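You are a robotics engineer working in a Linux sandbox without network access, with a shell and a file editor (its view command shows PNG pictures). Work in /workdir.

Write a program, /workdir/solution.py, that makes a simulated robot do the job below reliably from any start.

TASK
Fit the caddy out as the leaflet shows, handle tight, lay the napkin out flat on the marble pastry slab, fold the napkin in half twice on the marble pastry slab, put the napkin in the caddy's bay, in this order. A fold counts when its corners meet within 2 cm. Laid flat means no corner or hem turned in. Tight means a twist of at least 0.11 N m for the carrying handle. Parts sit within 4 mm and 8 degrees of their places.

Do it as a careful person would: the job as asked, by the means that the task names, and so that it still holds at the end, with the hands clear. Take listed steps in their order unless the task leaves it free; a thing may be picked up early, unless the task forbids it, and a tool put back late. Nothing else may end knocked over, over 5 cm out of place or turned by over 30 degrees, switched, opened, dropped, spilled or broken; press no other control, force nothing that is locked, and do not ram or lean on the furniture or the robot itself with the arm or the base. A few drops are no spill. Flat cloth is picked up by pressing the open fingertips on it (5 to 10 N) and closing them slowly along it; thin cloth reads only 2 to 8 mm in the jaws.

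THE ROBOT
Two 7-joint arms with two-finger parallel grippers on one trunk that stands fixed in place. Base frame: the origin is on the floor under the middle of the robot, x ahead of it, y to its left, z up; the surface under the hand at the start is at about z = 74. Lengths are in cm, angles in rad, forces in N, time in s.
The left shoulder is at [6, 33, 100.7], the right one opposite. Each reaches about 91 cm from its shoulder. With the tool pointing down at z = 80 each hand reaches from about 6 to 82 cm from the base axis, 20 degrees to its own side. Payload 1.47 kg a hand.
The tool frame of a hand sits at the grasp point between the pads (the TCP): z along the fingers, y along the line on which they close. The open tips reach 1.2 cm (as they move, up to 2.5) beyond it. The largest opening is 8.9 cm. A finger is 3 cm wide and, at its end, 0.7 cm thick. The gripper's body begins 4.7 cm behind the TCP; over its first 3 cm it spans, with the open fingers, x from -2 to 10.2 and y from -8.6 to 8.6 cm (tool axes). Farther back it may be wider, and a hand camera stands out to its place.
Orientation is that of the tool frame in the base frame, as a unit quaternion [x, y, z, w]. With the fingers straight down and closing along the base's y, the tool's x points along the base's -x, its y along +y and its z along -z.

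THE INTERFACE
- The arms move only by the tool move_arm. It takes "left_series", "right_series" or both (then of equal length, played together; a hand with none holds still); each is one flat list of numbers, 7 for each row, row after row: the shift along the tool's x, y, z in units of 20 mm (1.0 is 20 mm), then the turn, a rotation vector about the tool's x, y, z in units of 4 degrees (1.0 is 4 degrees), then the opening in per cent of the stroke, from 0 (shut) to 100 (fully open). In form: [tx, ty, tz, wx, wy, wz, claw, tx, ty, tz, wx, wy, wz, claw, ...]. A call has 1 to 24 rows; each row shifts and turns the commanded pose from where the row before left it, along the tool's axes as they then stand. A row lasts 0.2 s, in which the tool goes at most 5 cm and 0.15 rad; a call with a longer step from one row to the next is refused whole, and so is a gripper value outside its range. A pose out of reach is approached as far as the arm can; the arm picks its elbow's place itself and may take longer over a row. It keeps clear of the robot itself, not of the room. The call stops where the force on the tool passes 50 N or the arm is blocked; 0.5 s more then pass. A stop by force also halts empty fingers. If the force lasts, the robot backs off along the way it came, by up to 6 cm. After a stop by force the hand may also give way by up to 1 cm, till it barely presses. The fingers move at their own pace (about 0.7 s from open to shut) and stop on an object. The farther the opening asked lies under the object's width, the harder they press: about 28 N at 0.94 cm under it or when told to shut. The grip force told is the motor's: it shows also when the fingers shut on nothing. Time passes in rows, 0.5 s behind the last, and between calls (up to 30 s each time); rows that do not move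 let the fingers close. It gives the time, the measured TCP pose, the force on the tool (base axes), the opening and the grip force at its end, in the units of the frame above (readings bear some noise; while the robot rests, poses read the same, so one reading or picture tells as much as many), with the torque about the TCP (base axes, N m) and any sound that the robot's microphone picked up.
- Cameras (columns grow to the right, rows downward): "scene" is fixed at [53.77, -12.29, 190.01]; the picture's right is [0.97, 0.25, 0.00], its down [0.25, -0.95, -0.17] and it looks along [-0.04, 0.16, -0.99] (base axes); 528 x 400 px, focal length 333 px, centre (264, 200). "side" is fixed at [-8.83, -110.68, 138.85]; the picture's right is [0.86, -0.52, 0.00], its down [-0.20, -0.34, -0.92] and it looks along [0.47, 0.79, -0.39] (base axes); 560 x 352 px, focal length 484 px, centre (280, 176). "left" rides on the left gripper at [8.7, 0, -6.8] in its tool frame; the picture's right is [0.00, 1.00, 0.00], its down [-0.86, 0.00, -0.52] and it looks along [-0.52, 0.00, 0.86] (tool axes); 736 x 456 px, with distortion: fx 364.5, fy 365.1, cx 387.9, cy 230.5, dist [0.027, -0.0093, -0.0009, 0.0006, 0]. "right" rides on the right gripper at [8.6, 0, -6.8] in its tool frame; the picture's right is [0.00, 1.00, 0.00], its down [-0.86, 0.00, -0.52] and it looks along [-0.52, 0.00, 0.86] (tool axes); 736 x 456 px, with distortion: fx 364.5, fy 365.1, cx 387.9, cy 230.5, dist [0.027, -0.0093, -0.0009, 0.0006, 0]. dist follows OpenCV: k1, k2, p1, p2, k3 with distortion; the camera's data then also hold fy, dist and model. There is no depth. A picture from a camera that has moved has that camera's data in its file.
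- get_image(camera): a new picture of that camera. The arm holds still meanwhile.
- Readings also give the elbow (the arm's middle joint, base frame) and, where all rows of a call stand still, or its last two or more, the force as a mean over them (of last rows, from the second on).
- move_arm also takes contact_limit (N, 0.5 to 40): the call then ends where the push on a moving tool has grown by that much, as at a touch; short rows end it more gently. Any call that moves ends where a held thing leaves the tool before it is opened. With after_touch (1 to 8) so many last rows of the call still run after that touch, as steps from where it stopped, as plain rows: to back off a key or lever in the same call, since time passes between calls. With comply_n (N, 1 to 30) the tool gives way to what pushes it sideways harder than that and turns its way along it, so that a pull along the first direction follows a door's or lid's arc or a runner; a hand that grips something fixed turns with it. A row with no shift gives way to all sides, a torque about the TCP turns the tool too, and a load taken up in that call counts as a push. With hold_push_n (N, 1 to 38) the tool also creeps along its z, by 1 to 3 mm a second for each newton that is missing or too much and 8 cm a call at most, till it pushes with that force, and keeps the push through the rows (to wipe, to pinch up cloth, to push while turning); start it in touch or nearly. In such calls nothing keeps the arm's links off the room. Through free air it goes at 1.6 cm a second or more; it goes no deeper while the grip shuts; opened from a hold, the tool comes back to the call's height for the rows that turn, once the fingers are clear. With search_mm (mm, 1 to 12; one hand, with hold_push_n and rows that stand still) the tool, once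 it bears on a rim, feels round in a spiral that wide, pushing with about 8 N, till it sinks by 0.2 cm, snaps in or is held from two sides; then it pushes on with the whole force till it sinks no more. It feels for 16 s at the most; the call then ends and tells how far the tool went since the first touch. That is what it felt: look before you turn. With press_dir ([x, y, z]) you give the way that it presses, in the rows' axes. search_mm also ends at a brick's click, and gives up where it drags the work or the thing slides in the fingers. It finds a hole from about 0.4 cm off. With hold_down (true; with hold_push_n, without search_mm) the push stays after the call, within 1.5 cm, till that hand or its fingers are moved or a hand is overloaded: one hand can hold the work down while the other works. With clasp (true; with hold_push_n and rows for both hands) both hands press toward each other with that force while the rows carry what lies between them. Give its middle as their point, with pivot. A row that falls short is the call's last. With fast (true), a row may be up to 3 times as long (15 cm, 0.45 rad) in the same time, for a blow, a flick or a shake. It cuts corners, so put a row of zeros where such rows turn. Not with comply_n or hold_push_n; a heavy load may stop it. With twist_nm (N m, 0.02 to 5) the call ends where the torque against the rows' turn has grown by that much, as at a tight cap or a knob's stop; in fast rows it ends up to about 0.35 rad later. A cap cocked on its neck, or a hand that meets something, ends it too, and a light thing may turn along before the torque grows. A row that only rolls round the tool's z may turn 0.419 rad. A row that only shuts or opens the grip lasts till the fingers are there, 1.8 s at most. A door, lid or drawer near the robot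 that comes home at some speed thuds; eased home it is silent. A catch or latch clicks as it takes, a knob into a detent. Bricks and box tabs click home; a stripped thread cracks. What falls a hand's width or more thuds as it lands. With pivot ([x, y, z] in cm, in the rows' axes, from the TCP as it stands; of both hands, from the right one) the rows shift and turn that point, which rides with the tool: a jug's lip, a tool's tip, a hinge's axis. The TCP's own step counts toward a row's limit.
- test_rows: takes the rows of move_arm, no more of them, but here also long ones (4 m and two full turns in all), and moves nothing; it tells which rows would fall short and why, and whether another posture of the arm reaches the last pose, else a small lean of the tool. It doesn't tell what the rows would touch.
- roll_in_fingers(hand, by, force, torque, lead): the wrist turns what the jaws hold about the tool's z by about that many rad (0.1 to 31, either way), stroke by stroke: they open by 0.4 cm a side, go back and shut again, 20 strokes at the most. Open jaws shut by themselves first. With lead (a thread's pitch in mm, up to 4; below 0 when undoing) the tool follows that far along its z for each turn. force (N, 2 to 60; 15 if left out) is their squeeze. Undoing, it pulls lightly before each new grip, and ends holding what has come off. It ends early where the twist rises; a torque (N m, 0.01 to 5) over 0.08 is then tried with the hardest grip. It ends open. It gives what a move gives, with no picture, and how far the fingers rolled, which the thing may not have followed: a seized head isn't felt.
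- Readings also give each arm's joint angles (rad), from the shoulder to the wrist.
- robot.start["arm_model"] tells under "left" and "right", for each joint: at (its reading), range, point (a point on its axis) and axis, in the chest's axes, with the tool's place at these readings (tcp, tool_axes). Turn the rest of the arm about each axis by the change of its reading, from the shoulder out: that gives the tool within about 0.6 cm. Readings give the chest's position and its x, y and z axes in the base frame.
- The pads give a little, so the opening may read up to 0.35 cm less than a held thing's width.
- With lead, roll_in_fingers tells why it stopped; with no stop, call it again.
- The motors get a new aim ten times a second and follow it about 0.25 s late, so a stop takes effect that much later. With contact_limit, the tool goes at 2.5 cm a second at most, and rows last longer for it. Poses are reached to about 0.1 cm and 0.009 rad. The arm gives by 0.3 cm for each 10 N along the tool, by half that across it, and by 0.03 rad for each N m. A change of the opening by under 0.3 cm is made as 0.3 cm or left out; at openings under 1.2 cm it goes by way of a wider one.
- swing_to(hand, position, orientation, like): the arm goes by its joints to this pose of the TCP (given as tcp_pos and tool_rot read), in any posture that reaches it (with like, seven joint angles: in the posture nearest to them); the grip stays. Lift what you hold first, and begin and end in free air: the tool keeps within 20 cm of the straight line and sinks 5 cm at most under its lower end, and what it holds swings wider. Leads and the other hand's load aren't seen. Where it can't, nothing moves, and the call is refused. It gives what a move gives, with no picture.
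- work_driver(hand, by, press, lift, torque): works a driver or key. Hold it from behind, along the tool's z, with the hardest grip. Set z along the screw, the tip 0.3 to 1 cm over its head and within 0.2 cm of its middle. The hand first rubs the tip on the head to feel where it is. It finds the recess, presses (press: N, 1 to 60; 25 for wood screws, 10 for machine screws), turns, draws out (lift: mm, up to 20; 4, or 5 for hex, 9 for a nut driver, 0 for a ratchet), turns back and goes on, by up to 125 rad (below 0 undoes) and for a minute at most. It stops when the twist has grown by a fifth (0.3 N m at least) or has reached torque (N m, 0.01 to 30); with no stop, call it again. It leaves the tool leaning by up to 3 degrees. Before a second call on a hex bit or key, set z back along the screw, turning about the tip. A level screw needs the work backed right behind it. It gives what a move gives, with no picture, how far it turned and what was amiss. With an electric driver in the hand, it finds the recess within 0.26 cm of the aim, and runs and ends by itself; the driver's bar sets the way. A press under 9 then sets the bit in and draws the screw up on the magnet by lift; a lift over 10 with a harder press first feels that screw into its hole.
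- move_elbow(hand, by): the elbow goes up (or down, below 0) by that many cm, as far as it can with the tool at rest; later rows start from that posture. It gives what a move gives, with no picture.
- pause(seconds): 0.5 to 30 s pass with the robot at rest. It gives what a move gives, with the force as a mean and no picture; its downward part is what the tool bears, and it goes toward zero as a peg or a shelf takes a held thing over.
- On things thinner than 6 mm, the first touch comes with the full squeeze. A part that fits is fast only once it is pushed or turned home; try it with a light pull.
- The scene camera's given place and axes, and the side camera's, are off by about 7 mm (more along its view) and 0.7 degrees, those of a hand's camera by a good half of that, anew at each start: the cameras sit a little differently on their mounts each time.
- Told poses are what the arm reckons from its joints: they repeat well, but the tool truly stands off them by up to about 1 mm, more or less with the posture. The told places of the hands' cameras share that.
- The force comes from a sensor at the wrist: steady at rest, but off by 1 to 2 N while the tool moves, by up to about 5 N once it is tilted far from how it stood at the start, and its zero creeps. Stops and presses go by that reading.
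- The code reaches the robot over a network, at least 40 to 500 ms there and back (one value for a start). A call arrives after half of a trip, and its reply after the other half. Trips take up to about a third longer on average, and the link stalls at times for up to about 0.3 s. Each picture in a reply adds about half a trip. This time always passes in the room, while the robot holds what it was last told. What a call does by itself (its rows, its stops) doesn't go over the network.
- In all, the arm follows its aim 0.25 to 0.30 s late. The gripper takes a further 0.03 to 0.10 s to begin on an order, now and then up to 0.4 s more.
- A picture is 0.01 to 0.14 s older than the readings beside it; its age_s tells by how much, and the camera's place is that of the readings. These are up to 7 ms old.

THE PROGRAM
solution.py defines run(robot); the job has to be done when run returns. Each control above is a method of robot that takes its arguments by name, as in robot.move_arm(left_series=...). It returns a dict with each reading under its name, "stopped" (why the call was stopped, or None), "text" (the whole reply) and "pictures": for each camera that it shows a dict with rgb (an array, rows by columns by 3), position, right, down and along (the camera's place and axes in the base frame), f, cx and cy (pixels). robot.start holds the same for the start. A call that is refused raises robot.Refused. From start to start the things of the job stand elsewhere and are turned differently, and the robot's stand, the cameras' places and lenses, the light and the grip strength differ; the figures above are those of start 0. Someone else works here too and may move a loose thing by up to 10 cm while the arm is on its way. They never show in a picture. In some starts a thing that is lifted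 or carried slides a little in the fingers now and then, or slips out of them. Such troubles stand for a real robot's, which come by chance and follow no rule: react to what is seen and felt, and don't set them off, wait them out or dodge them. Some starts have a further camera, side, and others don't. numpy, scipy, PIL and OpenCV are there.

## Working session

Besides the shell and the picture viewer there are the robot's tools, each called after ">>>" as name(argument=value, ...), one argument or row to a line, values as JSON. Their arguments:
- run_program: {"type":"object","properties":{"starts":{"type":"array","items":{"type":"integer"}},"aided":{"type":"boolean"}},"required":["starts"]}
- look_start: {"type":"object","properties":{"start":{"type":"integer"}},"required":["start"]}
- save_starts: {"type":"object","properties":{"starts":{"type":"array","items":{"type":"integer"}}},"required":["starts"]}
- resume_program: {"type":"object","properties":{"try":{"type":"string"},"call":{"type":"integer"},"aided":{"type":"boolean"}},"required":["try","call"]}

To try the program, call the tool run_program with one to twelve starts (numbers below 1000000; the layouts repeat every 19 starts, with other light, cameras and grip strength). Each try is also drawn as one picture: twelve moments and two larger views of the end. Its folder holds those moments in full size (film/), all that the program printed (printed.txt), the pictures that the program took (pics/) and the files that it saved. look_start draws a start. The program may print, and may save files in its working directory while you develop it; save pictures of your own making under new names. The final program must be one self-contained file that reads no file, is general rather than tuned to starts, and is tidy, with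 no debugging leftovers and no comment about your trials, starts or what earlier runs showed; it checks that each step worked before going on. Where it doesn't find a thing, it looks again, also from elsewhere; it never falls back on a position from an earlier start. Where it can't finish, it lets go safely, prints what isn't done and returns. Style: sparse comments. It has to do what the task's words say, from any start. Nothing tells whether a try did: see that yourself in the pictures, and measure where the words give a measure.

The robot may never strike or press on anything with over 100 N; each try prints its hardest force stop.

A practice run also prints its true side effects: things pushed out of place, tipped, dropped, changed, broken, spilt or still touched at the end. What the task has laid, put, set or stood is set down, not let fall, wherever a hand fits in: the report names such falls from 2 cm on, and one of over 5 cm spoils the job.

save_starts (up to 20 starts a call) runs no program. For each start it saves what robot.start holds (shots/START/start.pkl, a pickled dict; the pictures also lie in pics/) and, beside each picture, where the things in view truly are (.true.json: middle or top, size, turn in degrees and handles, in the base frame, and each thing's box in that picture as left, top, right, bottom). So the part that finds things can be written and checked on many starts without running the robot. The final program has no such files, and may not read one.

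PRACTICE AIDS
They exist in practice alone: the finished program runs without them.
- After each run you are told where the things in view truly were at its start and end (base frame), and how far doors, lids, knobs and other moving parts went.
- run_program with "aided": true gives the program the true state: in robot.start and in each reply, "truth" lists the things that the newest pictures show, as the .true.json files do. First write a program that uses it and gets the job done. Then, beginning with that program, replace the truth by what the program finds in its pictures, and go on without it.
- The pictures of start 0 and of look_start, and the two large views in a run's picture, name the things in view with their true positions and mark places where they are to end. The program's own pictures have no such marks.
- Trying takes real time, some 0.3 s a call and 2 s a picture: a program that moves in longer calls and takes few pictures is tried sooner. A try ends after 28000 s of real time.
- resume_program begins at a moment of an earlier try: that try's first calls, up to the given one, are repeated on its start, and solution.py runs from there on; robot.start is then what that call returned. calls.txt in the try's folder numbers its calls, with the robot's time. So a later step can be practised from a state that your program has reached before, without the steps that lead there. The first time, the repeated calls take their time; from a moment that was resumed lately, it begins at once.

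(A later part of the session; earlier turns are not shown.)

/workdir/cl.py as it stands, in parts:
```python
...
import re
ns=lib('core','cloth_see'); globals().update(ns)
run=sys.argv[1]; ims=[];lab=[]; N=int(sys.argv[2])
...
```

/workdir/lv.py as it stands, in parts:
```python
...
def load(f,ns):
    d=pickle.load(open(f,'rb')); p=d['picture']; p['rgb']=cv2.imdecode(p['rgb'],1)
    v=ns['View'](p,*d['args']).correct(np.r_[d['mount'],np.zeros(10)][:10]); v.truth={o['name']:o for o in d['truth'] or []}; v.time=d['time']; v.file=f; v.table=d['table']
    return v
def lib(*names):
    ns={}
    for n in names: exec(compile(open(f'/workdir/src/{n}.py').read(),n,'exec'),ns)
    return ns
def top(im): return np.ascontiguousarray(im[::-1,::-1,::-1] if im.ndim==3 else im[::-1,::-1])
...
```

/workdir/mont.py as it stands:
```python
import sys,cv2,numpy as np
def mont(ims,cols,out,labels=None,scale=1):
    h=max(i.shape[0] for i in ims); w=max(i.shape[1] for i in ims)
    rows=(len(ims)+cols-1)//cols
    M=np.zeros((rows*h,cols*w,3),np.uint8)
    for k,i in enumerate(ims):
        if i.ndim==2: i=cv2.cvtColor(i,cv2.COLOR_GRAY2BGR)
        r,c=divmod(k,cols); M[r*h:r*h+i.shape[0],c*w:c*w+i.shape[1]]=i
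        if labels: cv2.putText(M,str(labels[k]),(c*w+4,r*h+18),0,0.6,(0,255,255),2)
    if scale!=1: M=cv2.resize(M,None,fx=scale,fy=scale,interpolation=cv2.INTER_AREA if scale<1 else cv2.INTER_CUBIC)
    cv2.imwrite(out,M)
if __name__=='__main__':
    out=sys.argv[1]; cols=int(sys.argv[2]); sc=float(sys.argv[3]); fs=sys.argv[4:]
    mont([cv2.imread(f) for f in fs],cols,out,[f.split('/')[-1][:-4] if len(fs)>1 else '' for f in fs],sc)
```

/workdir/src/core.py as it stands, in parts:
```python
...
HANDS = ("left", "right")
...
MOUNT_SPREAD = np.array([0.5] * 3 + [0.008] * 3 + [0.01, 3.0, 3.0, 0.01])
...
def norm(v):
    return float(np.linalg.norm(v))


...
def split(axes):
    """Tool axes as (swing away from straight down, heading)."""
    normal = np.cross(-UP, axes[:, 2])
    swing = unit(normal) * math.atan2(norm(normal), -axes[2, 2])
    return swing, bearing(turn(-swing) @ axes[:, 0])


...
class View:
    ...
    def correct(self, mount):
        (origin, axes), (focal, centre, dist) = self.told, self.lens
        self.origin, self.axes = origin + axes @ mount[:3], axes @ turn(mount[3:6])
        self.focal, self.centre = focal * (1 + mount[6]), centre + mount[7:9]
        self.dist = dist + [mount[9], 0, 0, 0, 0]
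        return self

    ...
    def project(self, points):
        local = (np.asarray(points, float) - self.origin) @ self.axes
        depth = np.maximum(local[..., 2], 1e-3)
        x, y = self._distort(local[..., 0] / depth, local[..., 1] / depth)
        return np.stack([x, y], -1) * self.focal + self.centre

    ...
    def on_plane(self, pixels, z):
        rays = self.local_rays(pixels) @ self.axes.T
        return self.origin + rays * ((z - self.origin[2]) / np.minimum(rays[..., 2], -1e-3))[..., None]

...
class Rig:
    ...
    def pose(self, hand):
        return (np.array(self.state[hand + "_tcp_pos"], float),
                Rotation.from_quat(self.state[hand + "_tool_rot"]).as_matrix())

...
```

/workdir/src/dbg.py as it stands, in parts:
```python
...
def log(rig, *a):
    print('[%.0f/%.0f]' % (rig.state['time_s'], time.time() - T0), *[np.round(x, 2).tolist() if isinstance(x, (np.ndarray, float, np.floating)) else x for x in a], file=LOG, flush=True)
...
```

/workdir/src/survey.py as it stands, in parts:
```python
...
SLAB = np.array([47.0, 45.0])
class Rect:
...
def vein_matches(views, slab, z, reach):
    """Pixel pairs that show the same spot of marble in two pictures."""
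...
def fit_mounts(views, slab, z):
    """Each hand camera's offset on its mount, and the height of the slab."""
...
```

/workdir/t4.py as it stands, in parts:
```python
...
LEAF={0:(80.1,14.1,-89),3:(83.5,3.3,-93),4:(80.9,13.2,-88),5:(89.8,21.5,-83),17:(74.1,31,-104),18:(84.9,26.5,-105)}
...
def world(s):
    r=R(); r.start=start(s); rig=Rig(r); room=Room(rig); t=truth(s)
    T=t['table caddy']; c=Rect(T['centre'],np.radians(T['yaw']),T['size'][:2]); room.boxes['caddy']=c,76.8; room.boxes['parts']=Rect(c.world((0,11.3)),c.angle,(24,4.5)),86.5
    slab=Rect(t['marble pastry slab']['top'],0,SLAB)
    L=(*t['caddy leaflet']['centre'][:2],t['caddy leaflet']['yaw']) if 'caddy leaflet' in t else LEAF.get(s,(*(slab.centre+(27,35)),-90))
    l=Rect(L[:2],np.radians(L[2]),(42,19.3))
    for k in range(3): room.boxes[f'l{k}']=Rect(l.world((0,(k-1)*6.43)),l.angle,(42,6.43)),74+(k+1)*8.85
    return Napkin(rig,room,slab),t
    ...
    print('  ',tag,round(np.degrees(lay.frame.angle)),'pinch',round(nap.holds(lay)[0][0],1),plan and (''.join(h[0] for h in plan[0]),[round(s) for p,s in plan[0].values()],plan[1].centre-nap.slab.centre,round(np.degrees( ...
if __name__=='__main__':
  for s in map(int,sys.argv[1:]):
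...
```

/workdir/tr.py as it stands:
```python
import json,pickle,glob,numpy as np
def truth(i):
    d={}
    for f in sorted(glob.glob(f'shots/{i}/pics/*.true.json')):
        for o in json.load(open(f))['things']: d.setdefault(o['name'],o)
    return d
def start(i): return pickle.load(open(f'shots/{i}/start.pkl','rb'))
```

View /workdir/runs/007_start16/film.png

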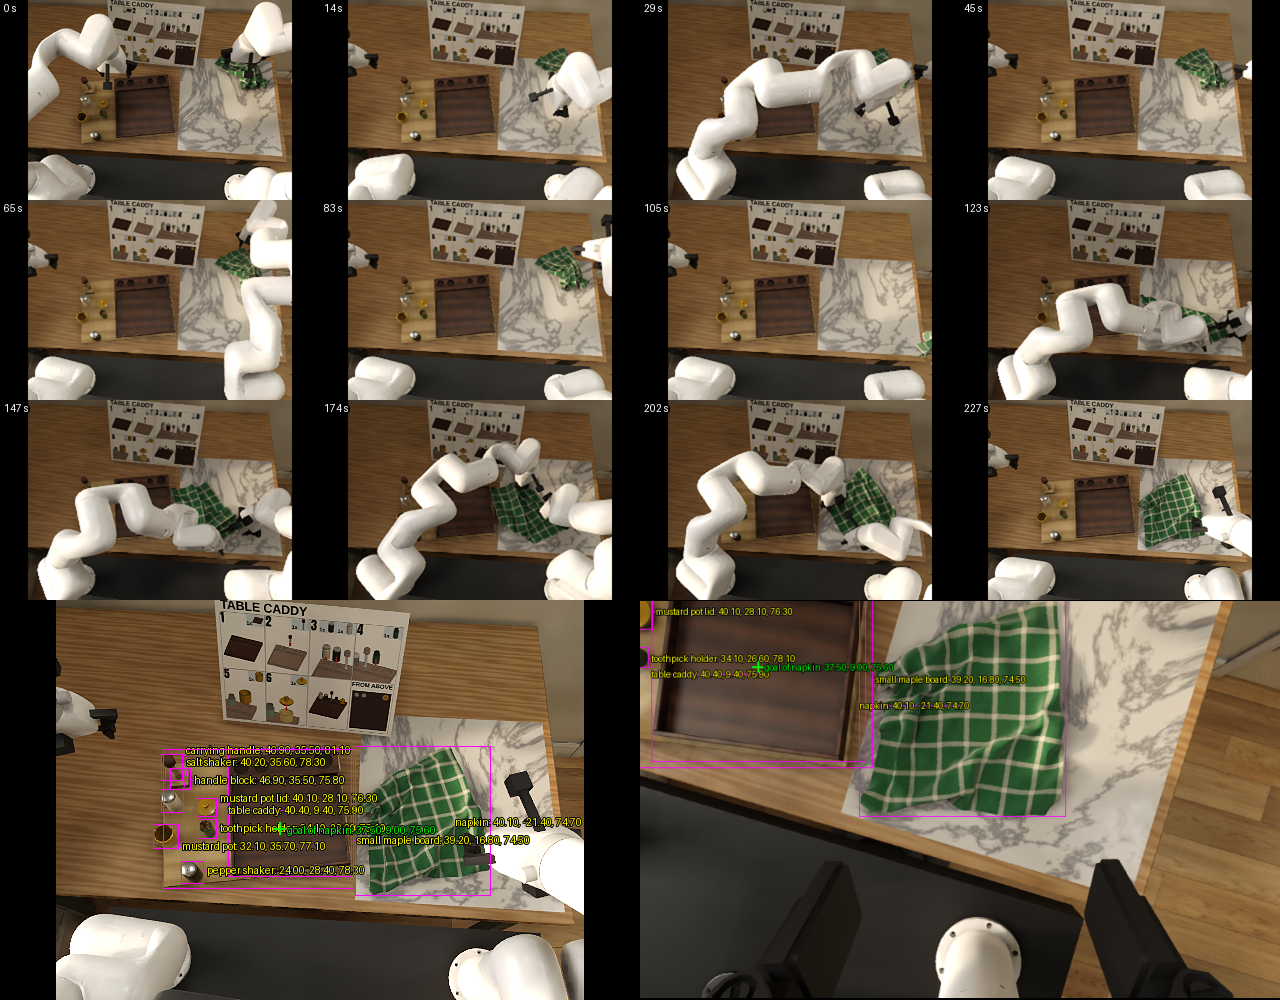

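```bash
cd /workdir
cat > cal5.py <<'E'
from lv import *
ns=lib('core','cloth_see','survey'); globals().update(ns)
np.set_printoptions(precision=2,suppress=True,linewidth=220)
for s in sys.argv[1:]:
    fs=sorted(glob.glob(f'runs/007_start{s}/view_*'))
    vs=[load(f,ns) for f in fs[:7] if 'scene' not in f]; last=[load(f,ns) for f in fs[7:9]]
    sl=Rect(vs[0].truth['marble pastry slab']['top'],0,SLAB)
    m,z=fit_mounts(vs,sl,74.0); matches=vein_matches(vs,sl,z,0.6)
    for name,intr,free in (('mount',0.001,0.001),('mount+intr',1,0.001),('free poses',0.001,30),('free+intr',1,30),('jitter',0.001,1),('jitter+intr',1,1)):
        S=MOUNT_SPREAD*np.r_[np.ones(6),np.full(4,intr)]; J=np.r_[[0.05]*3,[0.001]*3,[0]*4]*free
        def f(x):
            for k,v in enumerate(vs): v.correct(x[:20].reshape(2,10)[HANDS.index(v.hand)]*S+np.r_[x[20+6*k:26+6*k],0,0,0,0]*J)
            return np.concatenate([(vs[b].project(vs[a].on_plane(p,74.0))-q).ravel() for a,b,p,q in matches]+[x*0.6])
        r=least_squares(f,np.zeros(20+6*len(vs)),loss='soft_l1',f_scale=0.5,max_nfev=20); M=r.x[:20].reshape(2,10)*S
        print(s,name.ljust(12),'%.3f'%np.median(abs(r.fun[:-r.x.size])),M[0]*[1,1,1,57,57,57,100,1,1,100],M[1]*[1,1,1,57,57,57,100,1,1,100],'%.1f'%np.std(r.x[20:]))
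E
python3 cal5.py 0 3 & python3 cal5.py 2 13 > v/o.txt; wait; cat v/o.txt; python3 - <<'E'
from lv import *
ns=lib('core')
for s in (0,3,2,13):
    v=load(f'runs/007_start{s}/view_001_right.pkl',ns); print(v.lens, v.size)
E
```

```text
0 mount        0.654 [-0.76  0.11 -0.59 -0.62  0.92 -0.68 -0.   -0.   -0.   -0.  ] [ 0.11  0.01  0.19  0.03  0.05 -0.52 -0.   -0.   -0.    0.  ] 0.1
0 mount+intr   0.452 [ -0.6    0.     0.26   0.7    0.28  -1.11  -4.27  -3.25 -11.09  -0.3 ] [-0.75  0.58  0.82  0.89  0.54 -0.72 -4.68 -5.35 -1.93  0.05] 0.1
0 free poses   0.051 [-0.05  0.05 -0.07 -0.08  0.02 -0.02  0.   -0.   -0.   -0.  ] [-0.   -0.06  0.08 -0.07  0.02  0.04  0.   -0.   -0.    0.  ] 0.1
0 free+intr    0.047 [-0.06  0.04 -0.06 -0.07  0.02 -0.02 -0.13 -0.31 -0.97 -0.1 ] [-0.02 -0.06  0.06 -0.06  0.01  0.04  0.01 -0.54 -0.33  0.02] 0.1
0 jitter       0.052 [-0.23  0.16 -0.01 -0.41  0.19 -0.21  0.   -0.   -0.   -0.  ] [-0.07 -0.29  0.55 -0.43  0.09  0.1   0.   -0.   -0.   -0.  ] 1.3
0 jitter+intr  0.048 [-0.24  0.12 -0.03 -0.37  0.16 -0.2   0.02 -0.25 -0.84 -0.09] [-0.11 -0.3   0.56 -0.38  0.07  0.12 -0.09 -0.53 -0.44 -0.02] 1.2
3 mount        0.651 [ 0.21  0.32  0.5   0.29  0.15 -1.79 -0.   -0.    0.    0.  ] [-0.07 -0.64 -0.46 -0.42  0.2  -1.63  0.    0.   -0.   -0.  ] 0.1
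3 mount+intr   0.480 [ 0.08  0.01  1.31  0.22 -0.22 -2.32 -0.2  -4.34 -0.91  0.47] [ 0.07 -0.62 -1.37 -0.13  0.63 -2.18  3.88  3.74 -0.75  3.04] 0.1
3 free poses   0.067 [ 0.09  0.    0.11 -0.02 -0.06 -0.02  0.   -0.   -0.   -0.  ] [-0.04 -0.07 -0.13 -0.    0.01 -0.    0.   -0.   -0.    0.  ] 0.1
3 free+intr    0.063 [ 0.09 -0.01  0.1  -0.01 -0.06 -0.02  0.25 -0.03 -0.38 -0.08] [-0.06 -0.08 -0.12  0.01  0.01 -0.   -0.02 -0.87 -0.49 -0.13] 0.1
3 jitter       0.066 [ 0.34  0.07  0.06 -0.1  -0.36 -0.12  0.   -0.   -0.   -0.  ] [-0.09 -0.23 -0.93 -0.01  0.05 -0.02  0.   -0.   -0.    0.  ] 1.3
3 jitter+intr  0.064 [ 0.28  0.01  0.23 -0.05 -0.36 -0.2  -0.05 -0.41 -0.43 -0.08] [-0.22 -0.27 -1.01 -0.09  0.05 -0.1   0.5  -0.98  0.23 -0.1 ] 1.2
2 mount        0.144 [ 0.01  0.11  0.67 -0.05 -0.2  -0.27  0.   -0.   -0.   -0.  ] [ 0.13  0.09  0.2  -0.05 -0.09 -0.43  0.   -0.   -0.   -0.  ] 0.0
2 mount+intr   0.122 [-0.02  0.11  0.67 -0.01 -0.22 -0.15  0.46 -0.26 -0.01 -0.07] [ 0.25 -0.04  0.04 -0.24 -0.23 -0.33  0.87  0.32  0.16 -0.05] 0.0
2 free poses   0.060 [-0.01  0.05  0.08 -0.   -0.03 -0.01  0.   -0.   -0.   -0.  ] [ 0.05  0.03 -0.05 -0.02 -0.03 -0.04  0.   -0.   -0.   -0.  ] 0.1
2 free+intr    0.056 [-0.01  0.03  0.07  0.   -0.04 -0.01  0.09 -0.3  -0.75 -0.1 ] [ 0.04  0.03 -0.05 -0.01 -0.03 -0.04  0.01 -0.45 -0.47 -0.11] 0.1
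2 jitter       0.063 [-0.04  0.15  0.56 -0.02 -0.14 -0.21  0.   -0.   -0.   -0.  ] [ 0.16  0.09  0.1  -0.09 -0.11 -0.38  0.   -0.   -0.   -0.  ] 0.4
2 jitter+intr  0.057 [-0.08  0.08  0.56  0.   -0.17 -0.2   0.17 -0.49 -0.65 -0.09] [ 0.14  0.06  0.09 -0.07 -0.14 -0.37  0.15 -0.34 -0.29 -0.05] 0.4
13 mount        0.385 [-0.17 -0.37 -1.13 -0.61  0.41 -0.11  0.   -0.   -0.   -0.  ] [-0.07 -0.07  0.61  0.35 -0.04  0.19  0.   -0.    0.   -0.  ] 0.1
13 mount+intr   0.295 [-0.23 -0.43 -1.82 -0.48  0.61 -0.04  2.29  0.9  -1.1  -0.75] [-0.1  -0.19  0.67  0.25 -0.12  0.26  0.15 -0.68 -0.34 -0.27] 0.1
13 free poses   0.059 [ 0.02  0.01 -0.21 -0.01  0.02 -0.04  0.   -0.   -0.   -0.  ] [-0.02 -0.04  0.2   0.04 -0.01  0.05  0.   -0.   -0.   -0.  ] 0.2
13 free+intr    0.054 [ 0.02 -0.   -0.19  0.    0.02 -0.04 -0.16 -0.21 -0.7  -0.07] [-0.04 -0.04  0.17  0.04 -0.01  0.05  0.23 -0.64 -0.09 -0.02] 0.2
13 jitter       0.060 [ 0.07  0.06 -1.02 -0.07  0.14 -0.26  0.   -0.   -0.   -0.  ] [-0.06 -0.17  0.63  0.24 -0.09  0.25  0.   -0.   -0.   -0.  ] 0.6
13 jitter+intr  0.056 [ 0.04  0.03 -1.04 -0.05  0.12 -0.27  0.15 -0.33 -0.33 -0.01] [-0.12 -0.18  0.62  0.26 -0.1   0.25  0.1  -0.49 -0.24  0.03] 0.6
(array([364.5, 365.1]), array([387.9, 230.5]), array([ 0.027 , -0.0093, -0.0009,  0.0006,  0.    ])) [736 456]
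(array([364.5, 365.1]), array([387.9, 230.5]), array([ 0.027 , -0.0093, -0.0009,  0.0006,  0.    ])) [736 456]
(array([364.5, 365.1]), array([387.9, 230.5]), array([ 0.027 , -0.0093, -0.0009,  0.0006,  0.    ])) [736 456]
(array([364.5, 365.1]), array([387.9, 230.5]), array([ 0.027 , -0.0093, -0.0009,  0.0006,  0.    ])) [736 456]
```

```bash
cd /workdir && python3 - <<'E'
from lv import *
ns=lib('core')
ims=[]
for s,k in ((0,3),(3,5),(13,6),(2,7)):
    v=load(glob.glob(f'runs/007_start{s}/view_{k:03d}*')[0],ns); im=v.rgb.copy(); print(v.width)
    v.correct(np.zeros(10))
    im=(255*(im/255.)**0.6).astype(np.uint8)
    im=cv2.resize(im[200:,130:650],None,fx=1.6,fy=1.6,interpolation=cv2.INTER_CUBIC)
    for x in (-1.5,0,1.5):
      for y in (-4.45,4.45):
        p=v.project(v.pose[0]+v.pose[1]@[x,y,1.22]); cv2.circle(im,tuple(((p-(130,200))*1.6).astype(int)),2,(255,0,0),-1)
    ims.append(im[...,::-1])
mont(ims,2,'v/a.png')
E
```

```text
8.88
8.88
8.9
8.88
```

View /workdir/v/a.png

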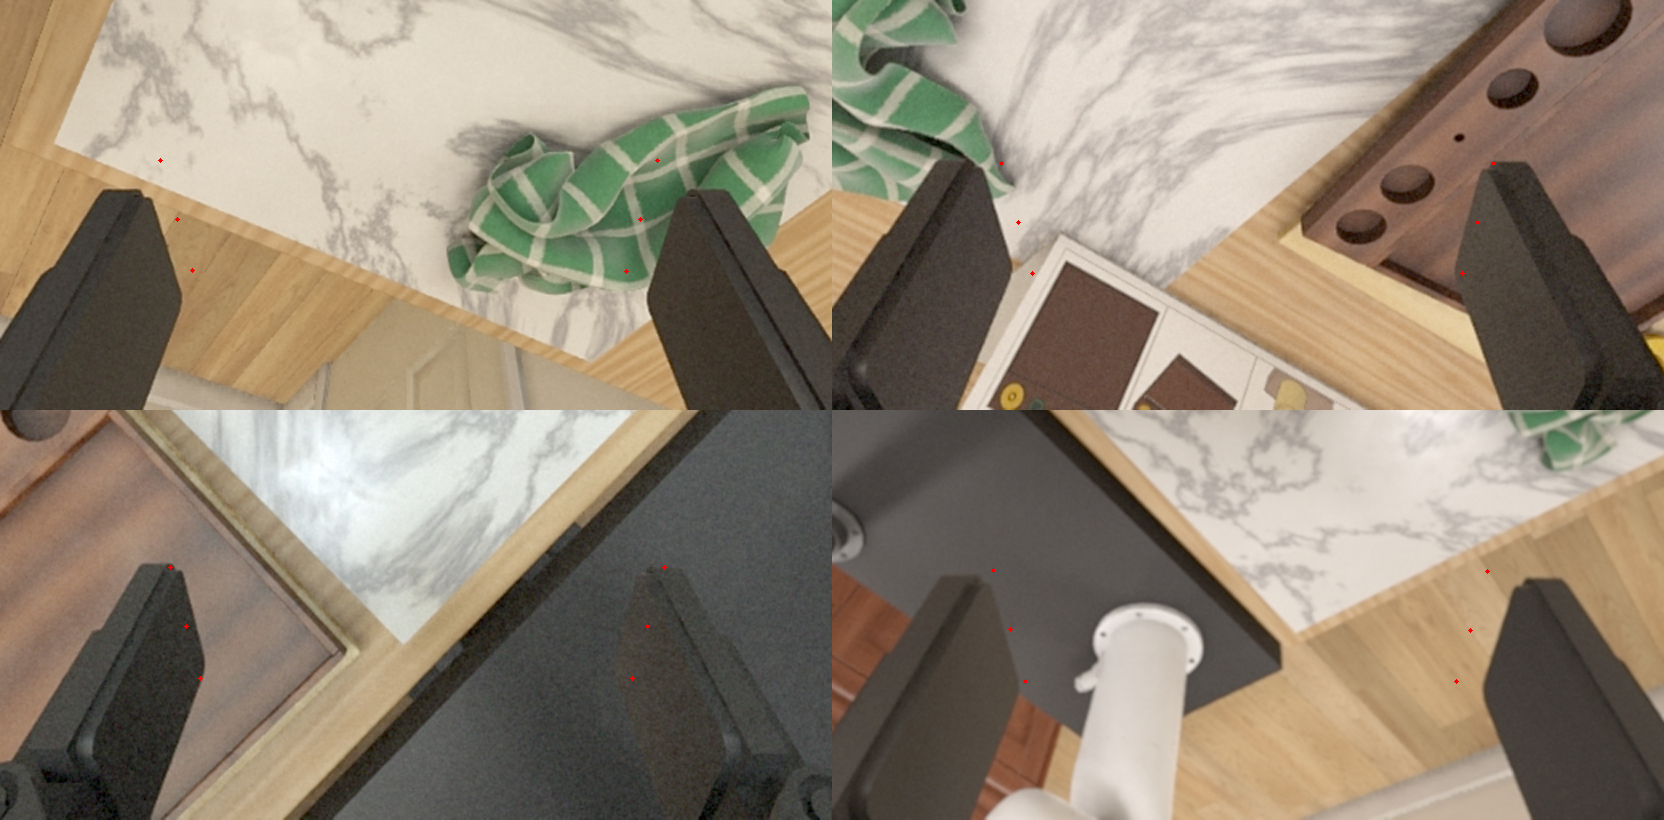

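```bash
cd /workdir && cat > fing.py <<'E'
from lv import *
ns=lib('core','cloth_see','survey'); globals().update(ns)
np.set_printoptions(precision=2,suppress=True,linewidth=220)
def lines(g):
    a,b,zt,yi,t,zt2,s1,s3,s4=g
    # start,end,(inside point)
    return np.array([[(0.9,yi,zt+s1),(-1.0,yi,zt-s1)],[(-b+s3,yi,0.6),(-b-s3,yi,-1.8)],[(a,yi+0.55,zt2),(a,yi+0.25,zt2)],[(a,yi+t-s4,-0.1),(a,yi+t+s4,0.9)]])
G0=np.array([1.5,1.5,1.22,4.44,0.7,1.22,0,0,0])
N=[24,24,6,16]
def pts(g):
    L=lines(g); P=np.concatenate([l[0]+np.linspace(0,1,n)[:,None]*(l[1]-l[0]) for l,n in zip(L,N)]); D=np.repeat(L[:,1]-L[:,0],N,0)
    return np.r_[P,P*[1,-1,1]],np.r_[D,-D*[1,-1,1]]
def proj(v,g):
    P,D=pts(g); p=v.project(v.pose[0]+P@v.pose[1].T); q=v.project(v.pose[0]+(P+0.01*D)@v.pose[1].T); d=q-p; d/=np.linalg.norm(d,axis=1)[:,None]
    return p,np.c_[d[:,1],-d[:,0]]*SG
SG=-1
def samp(im,p): return ndimage.map_coordinates(im,[p[...,1],p[...,0]],order=1,mode='nearest')
def measure(vs,g=G0):
    v=vs[-1]; grey=np.mean([x.rgb.astype(np.float32).mean(-1) for x in vs],0); soft=cv2.GaussianBlur(np.log(grey+8),(0,0),2.5)
    best=(-9,)
    for dz in np.arange(-1.6,1.7,0.2):
        p,n=proj(v.correct(np.r_[0,0,dz,np.zeros(7)]),g); sh=np.stack(np.meshgrid(*[np.arange(-60,61,3)]*2),-1).reshape(-1,1,2)
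        sc=(samp(soft,p+sh+4*n)-samp(soft,p+sh-4*n)).clip(-1,0.5).mean(1); k=sc.argmax(); best=max(best,(sc[k],dz,tuple(sh[k,0])))
    m=np.r_[0,0,best[1],np.zeros(7)]; p,n=proj(v.correct(m),g); p=p+best[2]
    for reach in (8,4,3):
        t=np.arange(-reach,reach+.1,0.25); prof=np.gradient(ndimage.gaussian_filter1d(samp(grey,p[:,None]+t[:,None]*n[:,None]),3,axis=1,mode='nearest'),axis=1)
        w=(prof-0.5*prof.max(1,keepdims=True)).clip(0); e=p+((w*t).sum(1)/(w.sum(1)+1e-9))[:,None]*n
        r=least_squares(lambda x:np.r_[((proj(v.correct(np.r_[x*MOUNT_SPREAD[:6],0,0,0,0]),g)[0]-e)*n).sum(1),x*0.5],m[:6]/MOUNT_SPREAD[:6],loss='soft_l1',f_scale=0.5)
        m=np.r_[r.x*MOUNT_SPREAD[:6],0,0,0,0]; p,n0=proj(v.correct(m),g); nn=n; n=n0
    return m,e,nn,r.fun[:-6],grey,best[0]
if __name__=='__main__':
  ims=[]; D={}
  for s in [0,2,3,5,8,9,10,11,13,15,16,17]:
    fs=sorted(glob.glob(f'runs/007_start{s}/view_*')); vs=[load(f,ns) for f in fs[:7] if 'scene' not in f]
    for h in HANDS:
        m,e,n,res,grey,sc=measure([v for v in vs if v.hand==h]); D[s,h]=m,e,n
        print(s,h,'%.2f'%sc,m[:6]*[1,1,1,57,57,57],np.array([x.mean() for x in np.split(res,np.cumsum(N+N)[:-1])]),'%.2f'%res.std())
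        if len(ims)<4:
            im=cv2.resize(cv2.cvtColor(grey.astype(np.uint8),cv2.COLOR_GRAY2BGR)[240:,130:650],None,fx=1.6,fy=1.6)
            for q in e: cv2.circle(im,tuple(((q-(130,240))*1.6).astype(int)),1,(0,0,255),-1)
            ims.append(im)
  mont(ims,2,'v/a.png'); pickle.dump(D,open('fing.pkl','wb'))
E
python3 fing.py
```

```text
0 left 0.50 [-0.15 -0.17  0.42 -1.83  0.17 -0.1 ] [-0.22 -0.29  1.38 -0.61 -0.21 -0.3   1.61 -0.31] 0.72
0 right 0.46 [-0.04 -0.53  0.87 -1.86  0.26 -0.04] [-0.21 -0.25  1.58 -0.46 -0.27 -0.4   1.39 -0.52] 0.85
2 left 0.47 [-0.23 -0.04  0.82 -0.93  0.15 -0.28] [-0.21 -0.2   1.72 -0.39 -0.17 -0.2   1.64 -0.25] 0.74
2 right 0.50 [ 0.  0. -0.  0.  0.  0.] [ 0.16 -0.95  1.7  -1.61  0.2  -0.28 -0.15 -0.05] 1.28
3 left 0.49 [ 0.25 -0.19  0.28 -1.24 -0.18 -0.17] [-0.24 -0.36  1.64 -0.42 -0.19 -0.23  1.38 -0.31] 0.72
3 right 0.50 [-0.18 -0.51 -0.83 -1.17 -0.01 -0.11] [-0.22 -0.15  1.39 -0.39 -0.24 -0.13  1.18 -0.42] 0.51
5 left 0.50 [-0.13 -0.14 -0.14 -0.94  0.12 -0.35] [-0.21 -0.2   1.6  -0.51 -0.19 -0.09  1.59 -0.26] 0.58
5 right 0.47 [ 0.22 -0.33  0.55 -1.57 -0.62 -0.04] [-0.24 -0.4   1.43 -0.51 -0.25 -0.22  1.59 -0.45] 0.79
8 left 0.50 [ 0.28  0.16 -1.09 -0.34  0.3  -0.22] [-0.2   0.    1.36 -0.24 -0.18  0.01  1.57 -0.21] 0.47
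8 right 0.50 [-0.02 -0.1  -0.52 -0.74  0.07  0.2 ] [-0.17 -0.18  1.44 -0.39 -0.23 -0.18  1.63 -0.57] 0.57
9 left 0.50 [-0.28  0.33 -0.85 -1.22 -0.    0.44] [-0.21 -0.19  1.58 -0.56 -0.19 -0.12  1.58 -0.38] 0.55
9 right 0.50 [-0.58 -0.31 -0.71 -0.79  0.13  0.22] [-0.18 -0.08  1.44 -0.35 -0.22 -0.04  1.32 -0.29] 0.47
10 left 0.50 [ 0.11 -0.28 -0.12 -1.17 -0.1  -0.02] [-0.26 -0.31  1.53 -0.48 -0.19 -0.18  1.41 -0.32] 0.67
10 right 0.48 [ 0.05 -0.09  0.83 -1.89  0.16  0.3 ] [-0.2  -0.21  1.55 -0.36 -0.21 -0.19  1.79 -0.43] 0.74
11 left 0.50 [ 0.  0. -0.  0.  0.  0.] [-0.55  0.39 -0.18 -0.5  -0.37 -0.79 -0.39 -1.8 ] 1.32
11 right 0.47 [ 0.21 -0.78  0.59 -2.09  0.1   0.13] [-0.25 -0.22  1.26 -0.38 -0.29 -0.37  1.17 -0.61] 0.77
13 left 0.50 [-0.01 -0.05 -0.61 -0.68  0.4  -0.35] [-0.22 -0.1   1.54 -0.52 -0.17 -0.04  1.5  -0.21] 0.52
13 right 0.46 [-0.05 -0.31  1.04 -0.71 -0.46  0.15] [-0.22 -0.4   1.68 -0.64 -0.21 -0.31  1.45 -0.27] 0.87
15 left 0.49 [-0.03  0.04  0.75 -1.08 -0.04 -0.02] [-0.23 -0.36  1.64 -0.7  -0.19 -0.25  1.71 -0.36] 0.75
15 right 0.50 [-0.15 -0.27 -0.24 -1.3  -0.03 -0.27] [-0.19 -0.23  1.55 -0.38 -0.23 -0.19  1.41 -0.37] 0.61
16 left 0.48 [ 0.15  0.12 -0.17 -0.46  0.35 -0.47] [-0.21 -0.14  1.9  -0.51 -0.17 -0.06  1.47 -0.25] 0.57
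16 right 0.50 [ 0.33 -0.13 -0.7  -0.69 -0.35  0.28] [-0.2  -0.02  1.42 -0.24 -0.21 -0.12  1.39 -0.49] 0.49
17 left 0.47 [-0.33 -0.32  0.84 -0.92  0.47  0.04] [-0.22 -0.2   1.81 -0.36 -0.19 -0.17  1.51 -0.29] 0.86
17 right 0.50 [ 0.28  0.05 -0.4  -0.86  0.49  0.11] [-0.2  -0.11  1.56 -0.34 -0.2  -0.18  1.37 -0.55] 0.52
```

View /workdir/v/a.png

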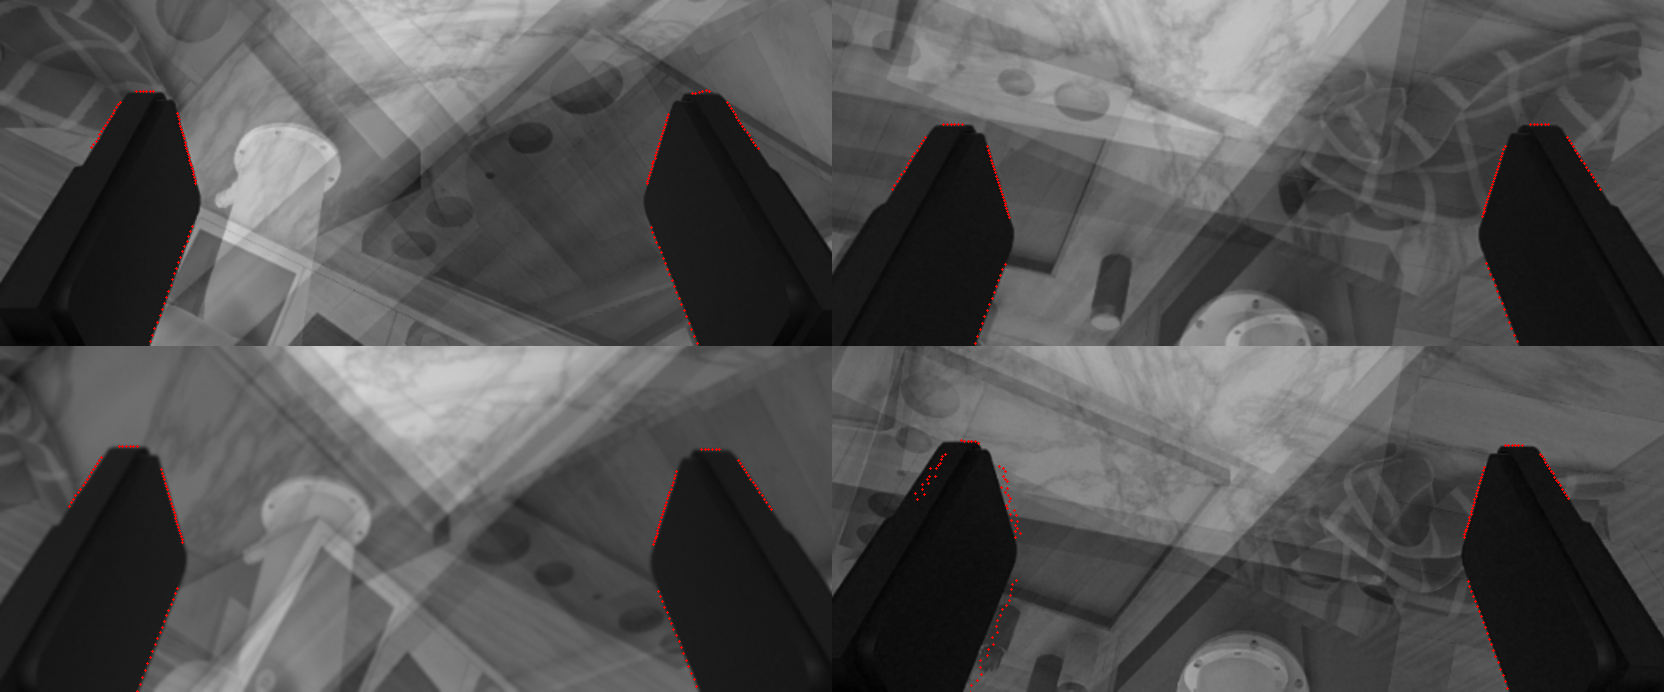

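```bash
cd /workdir && sed -i 's/,m\[:6\]\/MOUNT_SPREAD\[:6\],loss/,m[:6]\/MOUNT_SPREAD[:6]+0.1,loss/' fing.py && cat > fing2.py <<'E'
from fing import *
import os
S=[0,2,3,5,8,9,10,11,13,15,16,17]; SP=MOUNT_SPREAD[:6]; J=np.r_[[0.05]*3,[0.001]*3]; Z=np.zeros(4)
data={}
cache=pickle.load(open('fing_m.pkl','rb')) if os.path.exists('fing_m.pkl') else {}
for s in S:
    fs=sorted(glob.glob(f'runs/007_start{s}/view_*')); vs=[load(f,ns) for f in fs[:7] if 'scene' not in f]
    for v in vs: v.lens=(v.lens[0],v.lens[1]-0.5,v.lens[2])
    if s not in cache:
        sl=Rect(vs[0].truth['marble pastry slab']['top'],0,SLAB); m,z=fit_mounts(vs,sl,74.0); cache[s]=vein_matches(vs,sl,z,0.6)
    data[s]=vs,[(a,b,p[::3],q[::3]) for a,b,p,q in cache[s]]
pickle.dump(cache,open('fing_m.pkl','wb'))
g=G0.copy(); GS=np.array([.1,.1,.1,.03,.1,.1,.05,.05,.1]); X={s:np.zeros(48) for s in S}
def res(s,x,g,E,wf=1/0.3,wv=1/0.15):
    vs,matches=data[s]; out=[]
    for i,h in enumerate(HANDS):
        v=[v for v in vs if v.hand==h][-1]; v.correct(np.r_[x[6*i:6*i+6]*SP,Z]); out.append(((proj(v,g)[0]-E[h][1])*E[h][2]).sum(1)*wf)
    for k,v in enumerate(vs): i=HANDS.index(v.hand); v.correct(np.r_[x[6*i:6*i+6]*SP+x[12+6*k:18+6*k]*J,Z])
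    return np.concatenate(out+[wv*(vs[b].project(vs[a].on_plane(p,74.0))-q).ravel() for a,b,p,q in matches]+[x])
def jac(f,x): r=f(x); return r,np.array([(f(x+1e-3*e)-r)/1e-3 for e in np.eye(len(x))]).T
for it in range(5):
    H=np.eye(9); b=(g-G0)/GS; keep={}
    if it in (0,2): EE={s:{h:measure([v for v in data[s][0] if v.hand==h],g) for h in HANDS} for s in S}
    for s in S:
        r,A=jac(lambda y:res(s,y[9:],g+y[:9]*GS,EE[s]),np.r_[np.zeros(9),X[s]]); w=np.sqrt(1/np.sqrt(1+(r/2)**2)) if it else np.ones(len(r)); w[-48:]=1; r=r*w; A=A*w[:,None]
        N_=A.T@A; c=A.T@r; Ki=np.linalg.inv(N_[9:,9:]); H+=N_[:9,:9]-N_[:9,9:]@Ki@N_[9:,:9]; b+=c[:9]-N_[:9,9:]@Ki@c[9:]; keep[s]=N_,c,Ki
    dg=-np.linalg.solve(H,b); g=g+dg*GS
    for s in S: N_,c,Ki=keep[s]; X[s]-=Ki@(c[9:]+N_[9:,:9]@dg)
    print(it,np.round(g,3).tolist(),np.sqrt(np.diag(np.linalg.inv(H)))*GS*10)
D=[];M=[]
for s in S:
    for i,h in enumerate(HANDS):
        m,e,n,r,_,_=measure([v for v in data[s][0] if v.hand==h],g); j=X[s][6*i:6*i+6]*SP; k=[1,1,1,57,57,57]
        D.append((m[:6]-j)*k); M.append(j*k)
        print(s,h,j*k,(m[:6]-j)*k,'%.2f'%r.std(),'%.1f'%X[s][12:].std())
print('mean',np.mean(M,0),np.std(M,0),'diff',np.mean(D,0),np.std(D,0))
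E
python3 fing2.py
```

```text
0 [1.524, 1.581, 1.2, 4.483, 0.69, 1.06, 0.001, 0.018, -0.002] [0.22 0.29 0.24 0.14 0.11 0.24 0.01 0.01 0.01]
1 [1.504, 1.538, 1.176, 4.464, 0.721, 1.09, 0.002, 0.011, -0.001] [0.31 0.4  0.33 0.18 0.09 0.37 0.01 0.01 0.01]
2 [1.502, 1.551, 1.188, 4.471, 0.714, 1.093, 0.003, 0.009, -0.001] [0.3  0.41 0.35 0.18 0.07 0.36 0.01 0.01 0.01]
3 [1.503, 1.551, 1.188, 4.471, 0.713, 1.091, 0.003, 0.008, -0.001] [0.3  0.41 0.35 0.18 0.07 0.36 0.01 0.01 0.01]
4 [1.503, 1.551, 1.188, 4.471, 0.713, 1.091, 0.003, 0.008, -0.001] [0.3  0.41 0.35 0.18 0.07 0.36 0.01 0.01 0.01]
0 left [-0.17  0.08  0.22 -0.4   0.2  -0.14] [ 0.01 -0.03  0.01 -0.2  -0.05  0.04] 0.44 1.7
0 right [-0.02 -0.28  0.66 -0.37  0.11  0.01] [-0.03  0.01 -0.    0.05  0.11 -0.06] 0.63 1.7
2 left [-0.17  0.12  0.65  0.04 -0.16 -0.19] [-0.05  0.    0.    0.01  0.22 -0.06] 0.49 0.9
2 right [ 0.07  0.06  0.09 -0.07 -0.15 -0.34] [ 0.01 -0.    0.   -0.01 -0.04  0.02] 0.43 0.9
3 left [ 0.28  0.02  0.09 -0.04 -0.35 -0.12] [ 0.   -0.02  0.01 -0.1   0.    0.01] 0.47 1.5
3 right [-0.2  -0.27 -1.04  0.04  0.02 -0.12] [ 0.01 -0.   -0.   -0.01 -0.06 -0.  ] 0.17 1.5
5 left [-0.12  0.03 -0.31 -0.02  0.01 -0.33] [-0.02  0.02 -0.    0.08  0.09 -0.03] 0.19 1.8
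5 right [ 0.23 -0.04  0.33  0.06 -0.71 -0.01] [ 0.   -0.05  0.02 -0.28 -0.01 -0.  ] 0.56 1.8
8 left [ 0.34  0.23 -1.22  0.   -0.02 -0.12] [-0.05  0.1  -0.03  0.52  0.18 -0.05] 0.18 0.7
8 right [-0.06  0.1  -0.7   0.32  0.16  0.14] [ 0.04 -0.03  0.01 -0.15 -0.15  0.04] 0.17 0.7
9 left [-0.27  0.52 -1.02 -0.26 -0.13  0.46] [-0.02  0.    0.    0.    0.08 -0.02] 0.12 0.8
9 right [-0.58 -0.16 -0.88 -0.03  0.04  0.21] [-0.02  0.05 -0.02  0.28  0.07 -0.02] 0.10 0.8
10 left [ 0.12 -0.06 -0.32  0.03 -0.19  0.02] [-0.02 -0.03  0.01 -0.18  0.08 -0.03] 0.42 1.1
10 right [ 0.02  0.1   0.66 -0.73  0.23  0.3 ] [ 0.03 -0.01  0.   -0.05 -0.14  0.04] 0.51 1.1
11 left [-0.15  0.4  -0.26 -0.01 -0.18 -0.37] [-0.02  0.01 -0.    0.05  0.08 -0.02] 0.12 1.0
11 right [ 0.16 -0.46  0.33 -0.24  0.26  0.08] [ 0.07 -0.01  0.01 -0.05 -0.28  0.08] 0.57 1.0
13 left [ 0.02  0.08 -0.77  0.02  0.19 -0.32] [-0.05  0.04 -0.01  0.19  0.19 -0.04] 0.14 1.2
13 right [-0.14 -0.15  0.87  0.26 -0.11  0.06] [ 0.05  0.03 -0.01  0.17 -0.23  0.05] 0.70 1.2
15 left [-0.03  0.27  0.56  0.25 -0.11  0.  ] [-0.01 -0.04  0.02 -0.24  0.03  0.  ] 0.44 1.0
15 right [-0.19 -0.06 -0.43 -0.19  0.06 -0.31] [ 0.03  0.   -0.    0.03 -0.11  0.03] 0.31 1.0
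16 left [ 0.1   0.26 -0.32  0.24  0.48 -0.56] [ 0.02  0.03 -0.01  0.16 -0.07  0.04] 0.14 1.2
16 right [ 0.32 -0.01 -0.86 -0.09 -0.35  0.3 ] [ 0.03  0.07 -0.02  0.34 -0.11  0.  ] 0.13 1.2
17 left [-0.25 -0.17  0.67 -0.    0.05  0.14] [-0.09  0.01 -0.    0.07  0.37 -0.1 ] 0.66 1.6
17 right [ 0.26  0.22 -0.57  0.01  0.52  0.12] [ 0.02  0.02 -0.    0.09 -0.09 -0.01] 0.12 1.6
mean [-0.02  0.04 -0.15 -0.05 -0.01 -0.04] [0.22 0.22 0.63 0.23 0.26 0.24] diff [-0.    0.01 -0.    0.03  0.01 -0.  ] [0.03 0.03 0.01 0.18 0.15 0.04]
```

```bash
cd /workdir
python3 - <<'E'
from lv import *
from t4 import LEAF,truth
ns=lib('core','cloth_see','survey'); globals().update(ns)
ims=[]; F=pickle.load(open('fing.pkl','rb'))
for s in [0,2,3,5,8,9,10,11,13,15,16,17]:
    fs=sorted(glob.glob(f'runs/007_start{s}/view_*')); v=load(fs[7],ns) 
    ims.append(v.rgb[:340,60:620,::-1]); print(s,[ (o['centre'],o['yaw']) for k,o in v.truth.items() if 'leaf' in k])
mont(ims,3,'v/a.png',[0,2,3,5,8,9,10,11,13,15,16,17])
E
```

```text
0 [([80.1, 14.1, 87.3], -89.0)]
2 [([73.3, 16.3, 87.3], -105.0)]
3 [([83.5, 3.3, 87.3], -93.0)]
5 [([89.8, 21.5, 87.3], -83.0)]
8 [([78.2, 26.8, 87.3], -84.0)]
9 [([69.4, 9.3, 87.3], -88.0)]
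10 [([80.2, 7.3, 87.3], -104.0)]
11 [([82.3, 6.8, 87.3], -102.0)]
13 [([71.5, 14.4, 87.3], -92.0)]
15 [([83.3, 23.7, 87.3], -96.0)]
16 [([72.5, 6.1, 87.3], -94.0)]
17 [([74.1, 31.0, 87.3], -104.0)]
```

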